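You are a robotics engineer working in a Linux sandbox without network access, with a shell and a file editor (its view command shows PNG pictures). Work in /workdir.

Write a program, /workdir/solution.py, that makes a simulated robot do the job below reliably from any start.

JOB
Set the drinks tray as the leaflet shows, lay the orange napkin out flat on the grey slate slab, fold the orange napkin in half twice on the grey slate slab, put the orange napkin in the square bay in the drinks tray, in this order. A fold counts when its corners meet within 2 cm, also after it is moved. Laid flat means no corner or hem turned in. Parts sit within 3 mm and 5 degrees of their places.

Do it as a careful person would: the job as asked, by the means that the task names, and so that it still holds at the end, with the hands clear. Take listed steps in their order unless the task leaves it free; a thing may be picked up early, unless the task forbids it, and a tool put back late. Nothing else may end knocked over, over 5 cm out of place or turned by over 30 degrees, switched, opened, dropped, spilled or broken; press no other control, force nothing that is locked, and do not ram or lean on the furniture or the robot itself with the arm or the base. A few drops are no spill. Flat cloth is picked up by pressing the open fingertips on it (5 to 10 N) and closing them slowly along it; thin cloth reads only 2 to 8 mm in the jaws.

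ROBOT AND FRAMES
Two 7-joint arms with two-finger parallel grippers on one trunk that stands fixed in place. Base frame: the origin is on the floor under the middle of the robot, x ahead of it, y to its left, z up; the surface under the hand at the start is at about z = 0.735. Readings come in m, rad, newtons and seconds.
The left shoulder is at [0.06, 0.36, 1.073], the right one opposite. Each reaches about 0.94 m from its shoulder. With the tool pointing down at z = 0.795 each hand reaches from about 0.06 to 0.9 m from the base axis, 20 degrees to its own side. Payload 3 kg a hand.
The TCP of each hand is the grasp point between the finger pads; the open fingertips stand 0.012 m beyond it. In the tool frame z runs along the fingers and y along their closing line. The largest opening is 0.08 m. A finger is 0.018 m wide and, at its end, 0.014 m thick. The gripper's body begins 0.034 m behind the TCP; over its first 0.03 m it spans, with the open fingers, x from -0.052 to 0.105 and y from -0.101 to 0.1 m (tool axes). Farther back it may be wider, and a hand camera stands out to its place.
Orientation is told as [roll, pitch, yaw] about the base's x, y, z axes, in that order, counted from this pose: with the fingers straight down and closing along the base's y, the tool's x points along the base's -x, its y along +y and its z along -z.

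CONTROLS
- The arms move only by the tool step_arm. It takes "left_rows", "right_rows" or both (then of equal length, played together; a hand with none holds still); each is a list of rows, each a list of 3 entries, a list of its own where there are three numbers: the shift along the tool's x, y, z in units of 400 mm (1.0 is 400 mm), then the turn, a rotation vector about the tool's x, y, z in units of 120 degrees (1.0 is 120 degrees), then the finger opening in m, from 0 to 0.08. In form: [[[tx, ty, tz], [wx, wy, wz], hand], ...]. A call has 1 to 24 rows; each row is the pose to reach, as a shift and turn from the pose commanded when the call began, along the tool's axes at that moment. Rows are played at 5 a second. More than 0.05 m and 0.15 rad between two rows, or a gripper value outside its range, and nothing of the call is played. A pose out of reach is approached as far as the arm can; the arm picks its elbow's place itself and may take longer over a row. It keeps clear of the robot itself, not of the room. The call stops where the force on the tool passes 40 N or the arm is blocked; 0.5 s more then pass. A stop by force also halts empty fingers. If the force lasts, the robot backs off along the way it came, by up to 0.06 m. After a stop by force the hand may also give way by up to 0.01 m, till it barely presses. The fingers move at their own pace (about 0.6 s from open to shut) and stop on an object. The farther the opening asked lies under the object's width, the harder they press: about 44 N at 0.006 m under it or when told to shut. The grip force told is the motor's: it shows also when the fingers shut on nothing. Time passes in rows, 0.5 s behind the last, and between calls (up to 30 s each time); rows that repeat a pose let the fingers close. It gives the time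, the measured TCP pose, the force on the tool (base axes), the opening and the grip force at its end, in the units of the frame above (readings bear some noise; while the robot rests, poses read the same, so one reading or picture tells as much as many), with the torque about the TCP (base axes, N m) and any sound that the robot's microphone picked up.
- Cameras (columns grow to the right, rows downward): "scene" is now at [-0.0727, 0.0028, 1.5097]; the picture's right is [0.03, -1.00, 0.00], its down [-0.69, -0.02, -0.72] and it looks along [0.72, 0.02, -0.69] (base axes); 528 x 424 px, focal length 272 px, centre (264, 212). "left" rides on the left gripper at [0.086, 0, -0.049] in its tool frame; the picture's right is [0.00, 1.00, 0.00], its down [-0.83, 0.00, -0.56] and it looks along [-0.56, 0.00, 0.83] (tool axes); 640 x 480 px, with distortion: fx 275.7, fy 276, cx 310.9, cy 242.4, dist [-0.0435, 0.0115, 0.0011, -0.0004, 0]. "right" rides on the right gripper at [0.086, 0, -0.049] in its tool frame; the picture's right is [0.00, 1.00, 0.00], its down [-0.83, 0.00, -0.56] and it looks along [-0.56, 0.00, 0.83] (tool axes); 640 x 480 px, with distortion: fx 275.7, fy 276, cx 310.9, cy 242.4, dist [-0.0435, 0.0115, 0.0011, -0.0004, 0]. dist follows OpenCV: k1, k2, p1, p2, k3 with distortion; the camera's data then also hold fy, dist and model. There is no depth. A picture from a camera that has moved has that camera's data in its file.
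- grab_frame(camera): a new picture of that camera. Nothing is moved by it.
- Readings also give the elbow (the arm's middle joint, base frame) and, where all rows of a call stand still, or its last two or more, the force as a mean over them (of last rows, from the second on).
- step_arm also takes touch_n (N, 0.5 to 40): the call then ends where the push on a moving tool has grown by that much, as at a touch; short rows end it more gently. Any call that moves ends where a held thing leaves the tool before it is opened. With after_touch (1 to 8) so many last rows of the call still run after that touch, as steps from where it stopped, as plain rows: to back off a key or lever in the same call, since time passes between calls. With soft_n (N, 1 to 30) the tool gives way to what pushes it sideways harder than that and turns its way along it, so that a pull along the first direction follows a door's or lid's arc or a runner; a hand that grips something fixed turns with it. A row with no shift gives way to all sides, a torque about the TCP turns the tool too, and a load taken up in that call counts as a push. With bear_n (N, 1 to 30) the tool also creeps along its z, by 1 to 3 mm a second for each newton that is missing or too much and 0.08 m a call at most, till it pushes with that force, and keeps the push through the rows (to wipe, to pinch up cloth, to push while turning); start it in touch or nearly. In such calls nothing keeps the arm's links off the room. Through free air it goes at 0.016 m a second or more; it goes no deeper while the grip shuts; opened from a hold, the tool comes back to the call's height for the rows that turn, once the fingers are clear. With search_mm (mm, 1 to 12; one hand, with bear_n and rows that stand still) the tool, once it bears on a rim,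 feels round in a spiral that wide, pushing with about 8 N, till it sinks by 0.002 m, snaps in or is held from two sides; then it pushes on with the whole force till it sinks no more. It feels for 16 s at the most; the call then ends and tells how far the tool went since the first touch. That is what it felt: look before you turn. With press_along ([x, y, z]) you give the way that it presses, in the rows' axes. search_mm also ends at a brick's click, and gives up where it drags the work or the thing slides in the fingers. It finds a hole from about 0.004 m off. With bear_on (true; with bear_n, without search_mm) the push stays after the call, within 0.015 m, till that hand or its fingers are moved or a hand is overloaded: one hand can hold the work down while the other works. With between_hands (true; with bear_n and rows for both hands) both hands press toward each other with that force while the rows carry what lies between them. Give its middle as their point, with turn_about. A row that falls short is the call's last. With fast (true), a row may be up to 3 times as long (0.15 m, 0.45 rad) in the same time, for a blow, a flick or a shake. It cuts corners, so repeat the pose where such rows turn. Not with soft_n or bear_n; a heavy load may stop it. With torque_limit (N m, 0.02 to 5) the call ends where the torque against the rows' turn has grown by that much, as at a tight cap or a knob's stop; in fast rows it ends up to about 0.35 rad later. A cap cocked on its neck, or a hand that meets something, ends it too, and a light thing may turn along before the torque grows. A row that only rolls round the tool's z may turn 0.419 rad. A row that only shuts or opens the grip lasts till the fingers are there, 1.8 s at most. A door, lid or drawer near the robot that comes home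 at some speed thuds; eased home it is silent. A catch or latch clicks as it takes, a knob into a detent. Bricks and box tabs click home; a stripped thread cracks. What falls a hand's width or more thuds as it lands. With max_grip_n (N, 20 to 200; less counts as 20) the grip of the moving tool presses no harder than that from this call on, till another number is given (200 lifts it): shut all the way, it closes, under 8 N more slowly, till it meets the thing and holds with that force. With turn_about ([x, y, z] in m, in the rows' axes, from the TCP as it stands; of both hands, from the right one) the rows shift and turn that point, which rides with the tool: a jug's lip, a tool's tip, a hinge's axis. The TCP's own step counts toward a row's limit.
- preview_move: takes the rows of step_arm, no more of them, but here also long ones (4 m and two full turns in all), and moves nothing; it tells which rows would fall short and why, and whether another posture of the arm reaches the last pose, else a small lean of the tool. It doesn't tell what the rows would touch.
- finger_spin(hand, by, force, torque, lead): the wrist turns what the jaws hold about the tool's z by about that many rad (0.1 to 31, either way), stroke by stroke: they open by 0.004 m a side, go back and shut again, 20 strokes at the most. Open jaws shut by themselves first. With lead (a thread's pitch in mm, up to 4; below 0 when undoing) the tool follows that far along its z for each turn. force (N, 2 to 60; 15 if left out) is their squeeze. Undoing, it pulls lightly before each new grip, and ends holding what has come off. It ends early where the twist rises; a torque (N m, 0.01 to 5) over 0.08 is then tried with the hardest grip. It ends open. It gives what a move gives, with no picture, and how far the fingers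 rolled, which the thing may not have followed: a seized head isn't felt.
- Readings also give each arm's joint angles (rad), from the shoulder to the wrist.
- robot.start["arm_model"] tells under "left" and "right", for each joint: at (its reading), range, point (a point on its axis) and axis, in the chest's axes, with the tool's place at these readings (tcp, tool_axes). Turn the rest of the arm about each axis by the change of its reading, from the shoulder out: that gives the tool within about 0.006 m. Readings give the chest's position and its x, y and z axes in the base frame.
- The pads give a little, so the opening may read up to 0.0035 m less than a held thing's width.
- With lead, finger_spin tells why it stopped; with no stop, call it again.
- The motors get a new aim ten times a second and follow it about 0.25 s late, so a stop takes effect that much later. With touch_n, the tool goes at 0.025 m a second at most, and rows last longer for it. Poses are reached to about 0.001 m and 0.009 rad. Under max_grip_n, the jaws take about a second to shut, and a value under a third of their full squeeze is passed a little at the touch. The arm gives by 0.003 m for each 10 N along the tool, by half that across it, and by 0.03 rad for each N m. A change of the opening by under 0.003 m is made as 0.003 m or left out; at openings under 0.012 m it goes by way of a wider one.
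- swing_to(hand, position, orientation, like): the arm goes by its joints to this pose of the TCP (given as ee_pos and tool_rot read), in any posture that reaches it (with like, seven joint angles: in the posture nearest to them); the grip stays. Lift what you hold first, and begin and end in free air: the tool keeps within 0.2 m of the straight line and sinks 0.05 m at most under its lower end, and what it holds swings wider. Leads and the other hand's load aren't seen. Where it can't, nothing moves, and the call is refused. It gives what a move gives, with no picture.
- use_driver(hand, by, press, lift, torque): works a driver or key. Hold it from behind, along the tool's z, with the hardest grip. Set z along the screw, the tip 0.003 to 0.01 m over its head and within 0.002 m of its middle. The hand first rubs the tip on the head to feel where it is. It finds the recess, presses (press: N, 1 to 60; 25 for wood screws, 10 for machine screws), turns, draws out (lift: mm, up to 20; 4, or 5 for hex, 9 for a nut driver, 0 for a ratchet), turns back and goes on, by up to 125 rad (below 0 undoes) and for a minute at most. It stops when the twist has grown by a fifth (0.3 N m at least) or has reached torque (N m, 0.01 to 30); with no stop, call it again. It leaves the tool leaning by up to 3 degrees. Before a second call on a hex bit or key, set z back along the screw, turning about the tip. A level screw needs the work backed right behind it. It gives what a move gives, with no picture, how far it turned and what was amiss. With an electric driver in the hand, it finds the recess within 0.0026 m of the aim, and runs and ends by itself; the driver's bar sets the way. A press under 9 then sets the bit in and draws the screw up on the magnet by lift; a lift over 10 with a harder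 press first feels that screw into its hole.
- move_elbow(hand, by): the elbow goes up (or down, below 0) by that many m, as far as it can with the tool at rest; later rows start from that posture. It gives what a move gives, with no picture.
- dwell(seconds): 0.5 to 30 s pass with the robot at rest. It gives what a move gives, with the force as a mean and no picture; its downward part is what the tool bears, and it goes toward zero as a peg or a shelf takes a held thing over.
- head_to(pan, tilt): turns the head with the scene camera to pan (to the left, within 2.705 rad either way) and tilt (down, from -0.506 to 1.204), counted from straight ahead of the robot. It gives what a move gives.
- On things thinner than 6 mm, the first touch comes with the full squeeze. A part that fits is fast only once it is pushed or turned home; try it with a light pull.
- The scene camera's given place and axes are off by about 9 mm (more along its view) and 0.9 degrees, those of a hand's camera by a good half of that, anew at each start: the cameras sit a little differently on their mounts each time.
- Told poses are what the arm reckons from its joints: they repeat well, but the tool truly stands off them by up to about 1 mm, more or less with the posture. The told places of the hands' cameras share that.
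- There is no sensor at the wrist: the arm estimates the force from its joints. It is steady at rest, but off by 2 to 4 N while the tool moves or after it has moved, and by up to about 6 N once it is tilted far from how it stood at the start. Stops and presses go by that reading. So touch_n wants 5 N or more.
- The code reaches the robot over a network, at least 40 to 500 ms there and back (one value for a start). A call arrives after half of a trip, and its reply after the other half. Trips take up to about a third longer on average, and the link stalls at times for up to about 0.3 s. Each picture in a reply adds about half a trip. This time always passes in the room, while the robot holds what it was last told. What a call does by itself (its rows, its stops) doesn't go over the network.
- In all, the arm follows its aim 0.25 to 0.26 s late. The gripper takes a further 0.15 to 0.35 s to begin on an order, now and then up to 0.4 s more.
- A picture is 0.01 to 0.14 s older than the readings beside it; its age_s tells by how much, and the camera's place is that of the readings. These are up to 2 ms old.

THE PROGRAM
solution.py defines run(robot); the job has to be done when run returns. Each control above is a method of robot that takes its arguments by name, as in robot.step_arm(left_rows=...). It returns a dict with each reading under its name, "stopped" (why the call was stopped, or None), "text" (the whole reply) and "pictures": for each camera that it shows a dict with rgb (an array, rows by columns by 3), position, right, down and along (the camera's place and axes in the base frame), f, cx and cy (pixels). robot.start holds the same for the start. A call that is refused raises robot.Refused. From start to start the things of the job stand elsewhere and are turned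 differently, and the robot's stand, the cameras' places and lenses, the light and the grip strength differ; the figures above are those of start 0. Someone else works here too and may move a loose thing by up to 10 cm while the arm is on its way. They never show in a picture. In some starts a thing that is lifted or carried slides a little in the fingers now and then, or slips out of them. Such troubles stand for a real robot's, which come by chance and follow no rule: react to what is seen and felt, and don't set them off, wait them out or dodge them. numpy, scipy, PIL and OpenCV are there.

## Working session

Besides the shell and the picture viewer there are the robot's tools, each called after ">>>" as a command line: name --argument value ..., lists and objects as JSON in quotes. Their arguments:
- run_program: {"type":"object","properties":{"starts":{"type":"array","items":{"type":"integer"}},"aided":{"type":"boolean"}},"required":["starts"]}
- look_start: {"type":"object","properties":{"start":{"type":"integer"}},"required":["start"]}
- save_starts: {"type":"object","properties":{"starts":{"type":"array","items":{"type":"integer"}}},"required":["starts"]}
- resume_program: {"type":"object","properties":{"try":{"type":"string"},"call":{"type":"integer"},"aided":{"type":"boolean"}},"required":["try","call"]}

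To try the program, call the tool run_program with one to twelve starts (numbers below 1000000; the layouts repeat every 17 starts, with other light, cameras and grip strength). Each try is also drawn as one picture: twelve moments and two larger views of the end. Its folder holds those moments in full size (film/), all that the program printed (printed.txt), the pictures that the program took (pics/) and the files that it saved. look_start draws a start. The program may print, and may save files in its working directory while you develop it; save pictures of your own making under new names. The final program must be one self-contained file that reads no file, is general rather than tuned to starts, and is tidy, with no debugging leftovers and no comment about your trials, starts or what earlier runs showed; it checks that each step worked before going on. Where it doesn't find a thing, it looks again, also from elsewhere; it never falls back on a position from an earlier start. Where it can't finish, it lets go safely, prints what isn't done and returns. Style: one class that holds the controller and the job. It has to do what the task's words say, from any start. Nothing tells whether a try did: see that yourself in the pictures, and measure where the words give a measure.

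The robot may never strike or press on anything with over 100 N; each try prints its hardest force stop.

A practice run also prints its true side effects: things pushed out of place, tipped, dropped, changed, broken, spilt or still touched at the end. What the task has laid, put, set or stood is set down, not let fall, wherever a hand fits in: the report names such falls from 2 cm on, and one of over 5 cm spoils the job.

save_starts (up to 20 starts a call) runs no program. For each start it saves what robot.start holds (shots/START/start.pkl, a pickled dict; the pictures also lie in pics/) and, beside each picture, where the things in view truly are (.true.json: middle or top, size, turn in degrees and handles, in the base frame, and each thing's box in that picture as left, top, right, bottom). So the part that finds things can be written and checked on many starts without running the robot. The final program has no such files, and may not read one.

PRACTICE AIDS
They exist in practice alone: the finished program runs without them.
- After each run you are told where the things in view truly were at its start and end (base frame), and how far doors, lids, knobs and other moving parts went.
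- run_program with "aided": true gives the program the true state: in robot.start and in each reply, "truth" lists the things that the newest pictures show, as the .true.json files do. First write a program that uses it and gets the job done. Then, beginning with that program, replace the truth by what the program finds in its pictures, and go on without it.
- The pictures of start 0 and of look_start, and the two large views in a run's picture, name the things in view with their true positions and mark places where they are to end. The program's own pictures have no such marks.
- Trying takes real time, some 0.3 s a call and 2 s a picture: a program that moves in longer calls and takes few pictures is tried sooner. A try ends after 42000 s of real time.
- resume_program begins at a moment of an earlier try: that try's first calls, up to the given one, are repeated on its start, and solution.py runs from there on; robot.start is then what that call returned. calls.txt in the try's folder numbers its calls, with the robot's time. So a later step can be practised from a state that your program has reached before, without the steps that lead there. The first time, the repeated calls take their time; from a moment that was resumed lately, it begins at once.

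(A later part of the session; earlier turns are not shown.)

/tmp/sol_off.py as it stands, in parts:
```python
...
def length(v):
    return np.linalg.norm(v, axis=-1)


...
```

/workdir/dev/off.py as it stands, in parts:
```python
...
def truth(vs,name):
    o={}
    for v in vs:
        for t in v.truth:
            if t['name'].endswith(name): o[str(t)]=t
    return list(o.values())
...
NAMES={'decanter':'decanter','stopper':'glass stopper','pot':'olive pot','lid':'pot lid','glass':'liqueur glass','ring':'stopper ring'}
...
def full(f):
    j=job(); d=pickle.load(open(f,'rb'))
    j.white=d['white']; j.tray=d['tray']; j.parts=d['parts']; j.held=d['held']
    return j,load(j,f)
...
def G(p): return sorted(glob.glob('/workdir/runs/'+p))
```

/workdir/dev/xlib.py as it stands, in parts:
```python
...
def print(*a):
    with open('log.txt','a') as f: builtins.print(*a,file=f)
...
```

View /workdir/v/a.png

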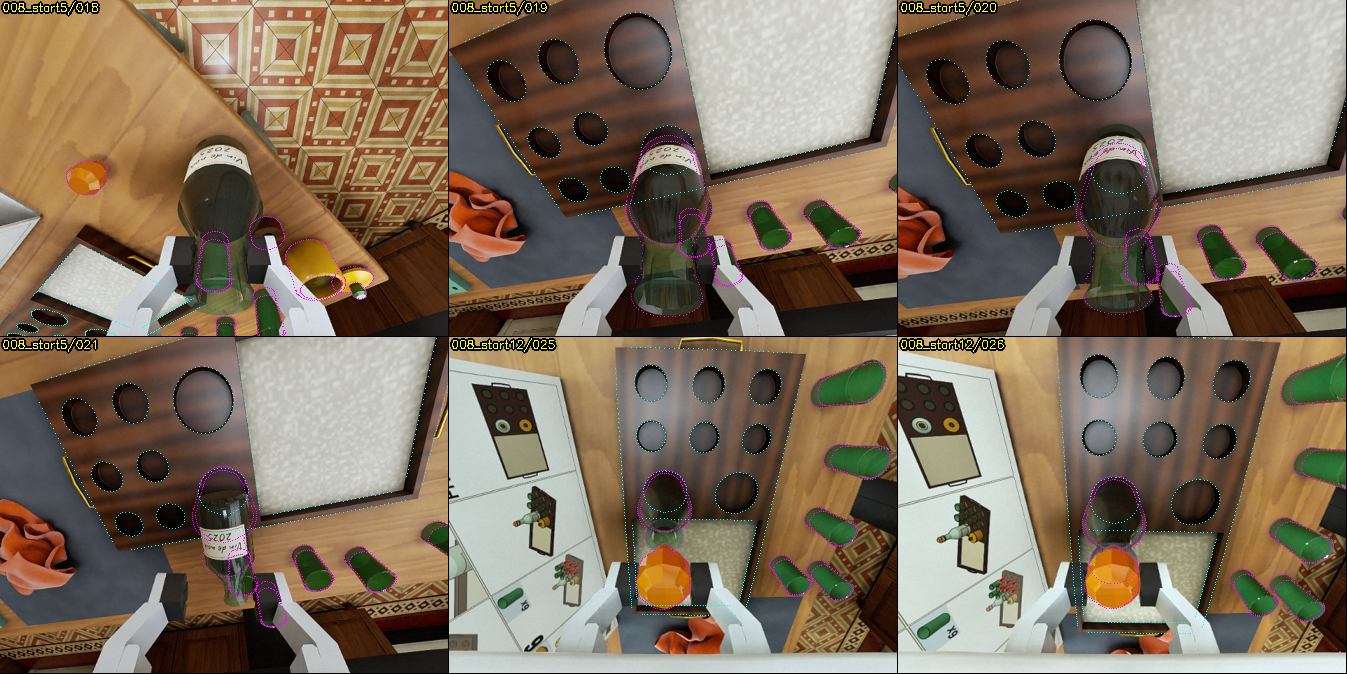

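```bash
cd /workdir; grep -A12 "PLAN stopper" runs/008_start12/log.txt | cut -c1-170; cat > /tmp/h.py <<'E'
exec(open('/workdir/dev/off.py').read())
j,v=full(G('008_start7/*.pkl')[-1]); print(truth([v],'decanter'))
for r in G('008_*'):
    fs=sorted(glob.glob(r+'/*.pkl')); o=r[-8:]
    for a,b in zip(fs,fs[1:]):
        na,nb=os.path.basename(a),os.path.basename(b)
        if na[3]=='t' and nb[3]=='p':
            kind=na[4:-4]; c=[]
            for f in (a,b):
                j,v=full(f); T=truth([v],NAMES[kind])
                if T: c.append(min(((np.array(t['centre'])-v.tool[0])@v.tool[1] for t in T),key=length))
            if len(c)==2: o+=f" {nb[:3]}{kind[0]}"+(str(np.round((c[1]-c[0])*1e3).astype(int)) if length(c[1]-c[0])>0.002 else '')
    print(o)
E
python3 /tmp/h.py; grep -h "^   fit" runs/008_start{9,2,14,12}/log.txt | grep -v "\[0. 0. 0.\]" | sed 's/\[ */[/g; s/  */ /g' | awk '{q=$(NF-4); if ($0 ~ /q 0.[0-5]/) print}' | head -40
```

```text
PLAN stopper right merit 10.6 [12. 68. 90.] [ 0.8077 -0.3671  0.735 ] [ 0.8018 -0.1696  0.857 ]  105.7
   fit 22 stopper [-0.3  1.3  0. ] [0. 0. 0.] q 0.99 err [-0.6  0.2 -0.4]
   fit 23 stopper [0.3 0.3 0. ] [0. 0. 0.] q 0.76 err [-0.3  0.5 -0.4]
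   fit 24 stopper [-0.4  0.5  0. ] [0. 0. 0.] q 0.66 err [ 0.3  1.  -1.4]
 take True 126.2 128.5 [0.8077, -0.3649, 0.7671] [0.002, 0.222, 1.18] [1.4, -0.5, 1.1] 0.0288 35.4  []
   fit 25 stopper [-0.  -0.7 -0.3] [ 0.   1.1 -0. ] q 0.70 err [-0.3  0.3 -1.2]
   tray 25 [-0.3  0.1 -0.4] [0.9]
   fit 25 decanter [ 0.3 -1.5  0. ] [0. 0. 0.] q 0.81 err [-1.2 -2.1  1. ]
  !right [0.2 0.7 7.7] 135.2 137.9 [0.8023, -0.1702, 0.8918] [0.002, 0.222, 1.573] [0.3, 1.5, 0.6] 0.0288 35.3 stopped in row 8 (right hand): the force on the tool change
   fit 26 stopper [-0.   2.9 -0.2] [ 0.  -6.4 -0.4] q 0.73 err [-0.   1.4 -0.9]
 put True [-1.2 -1.1 -3.3] 138.7 142.1 [0.8021, -0.1703, 0.9324] [0.002, 0.222, 1.572] [-0.1, 0.4, -0.8] 0.0369 0.1  []
PLAN pot right merit 17.6 [-2. 45. 38.] [ 0.6518 -0.46    0.735 ] [ 0.7055 -0.1678  0.744 ]  138.7
   fit 28 pot [-0.5  0.1  0. ] [0. 0. 0.] q 0.99 err [-0.7 -0.9  0.1]
[{'name': 'walnut wine decanter', 'centre': [0.897, -0.428, 0.762], 'size': [0.056, 0.056, 0.128], 'yaw': 85.0, 'tilt': 90, 'foot_top_z': [0.73, 0.795]}]
_start12 019d 025s 031p 037l 043g 049g 055g 061g 067g 073g
_start14 019d 025s 045p 051l 057g 063g 069g 075g 081g 087g
8_start2 019d 025s 045p 065l 071g 077g 083g 089g 095g 101g
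8_start5 019d 025s 031p 037p 043l 049l 055g[ 1  0 -2] 097g 103g 121g 127g 133g
8_start7
8_start9 019d 025s 031p 037l 055l 061g 067g 073g 079g 085g 091g
 fit 20 decanter [-0.8 0.3 1. ] [1. -0.4 -0. ] q 0.59 err [0.5 0.2 1. ]
 fit 68 glass [-1.8 2.4 0.1] [0.1 -0.1 0. ] q 0.54 err [-2.2 1.2 1.7]
 fit 74 glass [1.6 0.4 0.6] [-0.3 -0.1 -0. ] q 0.51 err [0.2 -0.1 0.8]
 fit 79 glass [-0.3 0.3 -0. ] [-0.5 0.6 -0. ] q 0.59 err [0.9 -0.6 0.8]
 fit 80 glass [-1.2 1.6 0.7] [1. -1.3 -0. ] q 0.57 err [0.6 0.2 1. ]
 fit 85 glass [-0.6 0.5 0.5] [0.2 -0.2 -0. ] q 0.59 err [1.2 -0.1 0.4]
 fit 86 glass [-1.5 1.1 0.5] [1.2 -0.9 -0. ] q 0.54 err [1. 0.4 0.7]
 fit 92 glass [0.8 1. 0.5] [0.2 0.3 -0. ] q 0.55 err [0.3 1.2 0.6]
 fit 78 glass [-1.5 2.6 0.4] [-1. 1.8 -0.1] q 0.36 err [0.4 1.3 0.6]
 fit 83 glass [2. 0.5 0.4] [1.9 0.5 -0. ] q 0.58 err [0.2 -1. -0.3]
 fit 84 glass [3.7 1. 2.3] [-1.4 -0.4 -0. ] q 0.56 err [3. -0.2 2. ]
 fit 90 glass [-1.2 1.6 1.1] [-1. 1.3 -0. ] q 0.52 err [-0.1 1.5 0.8]
 fit 96 glass [-0.8 -1.3 2. ] [-0. -0. -0.] q 0.55 err [1. 1.6 2.3]
 fit 102 glass [-1.1 1.4 0.6] [0.4 -0.5 -0. ] q 0.52 err [0.1 -0. 0.7]
 fit 20 decanter [-0.3 0.1 2.5] [1.4 -0.2 -0. ] q 0.53 err [1.6 -1.7 2.7]
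 fit 58 glass [-1. -1.8 1.4] [0.3 0.6 -0. ] q 0.52 err [-0.4 -3.1 1.4]
 fit 64 glass [0.9 -0.9 1.4] [0.1 -0.1 -0. ] q 0.58 err [0.9 -1.3 1.4]
 fit 75 glass [-1.1 -1.5 1. ] [1.1 1.4 -0. ] q 0.52 err [0.6 -0.2 0.9]
 fit 76 glass [-0.3 -0.4 -0. ] [-0.4 -0.5 -0. ] q 0.54 err [1.1 -1. 0.1]
 fit 82 glass [0.6 0.7 0.4] [0.5 0.5 -0. ] q 0.56 err [1.4 1. 0.3]
 fit 88 glass [0.2 0.3 -0.1] [-4.1 -5.3 -0.4] q 0.48 err [-0.5 -1.8 0.8]
 fit 43 glass [-1.2 -2. 0.8] [3.4 5.8 -0.4] q 0.57 err [0.6 1.6 0.1]
 fit 44 glass [-2. -3.5 1.5] [0.4 0.7 -0. ] q 0.47 err [-1. -2.1 1.8]
 fit 68 glass [-1.1 -0.8 0.5] [0.4 0.3 -0. ] q 0.58 err [-0.6 -1.1 0.7]
 fit 74 glass [1.4 -1.8 0.7] [-1. 1.4 -0. ] q 0.48 err [-0.4 -1. 0.8]
```

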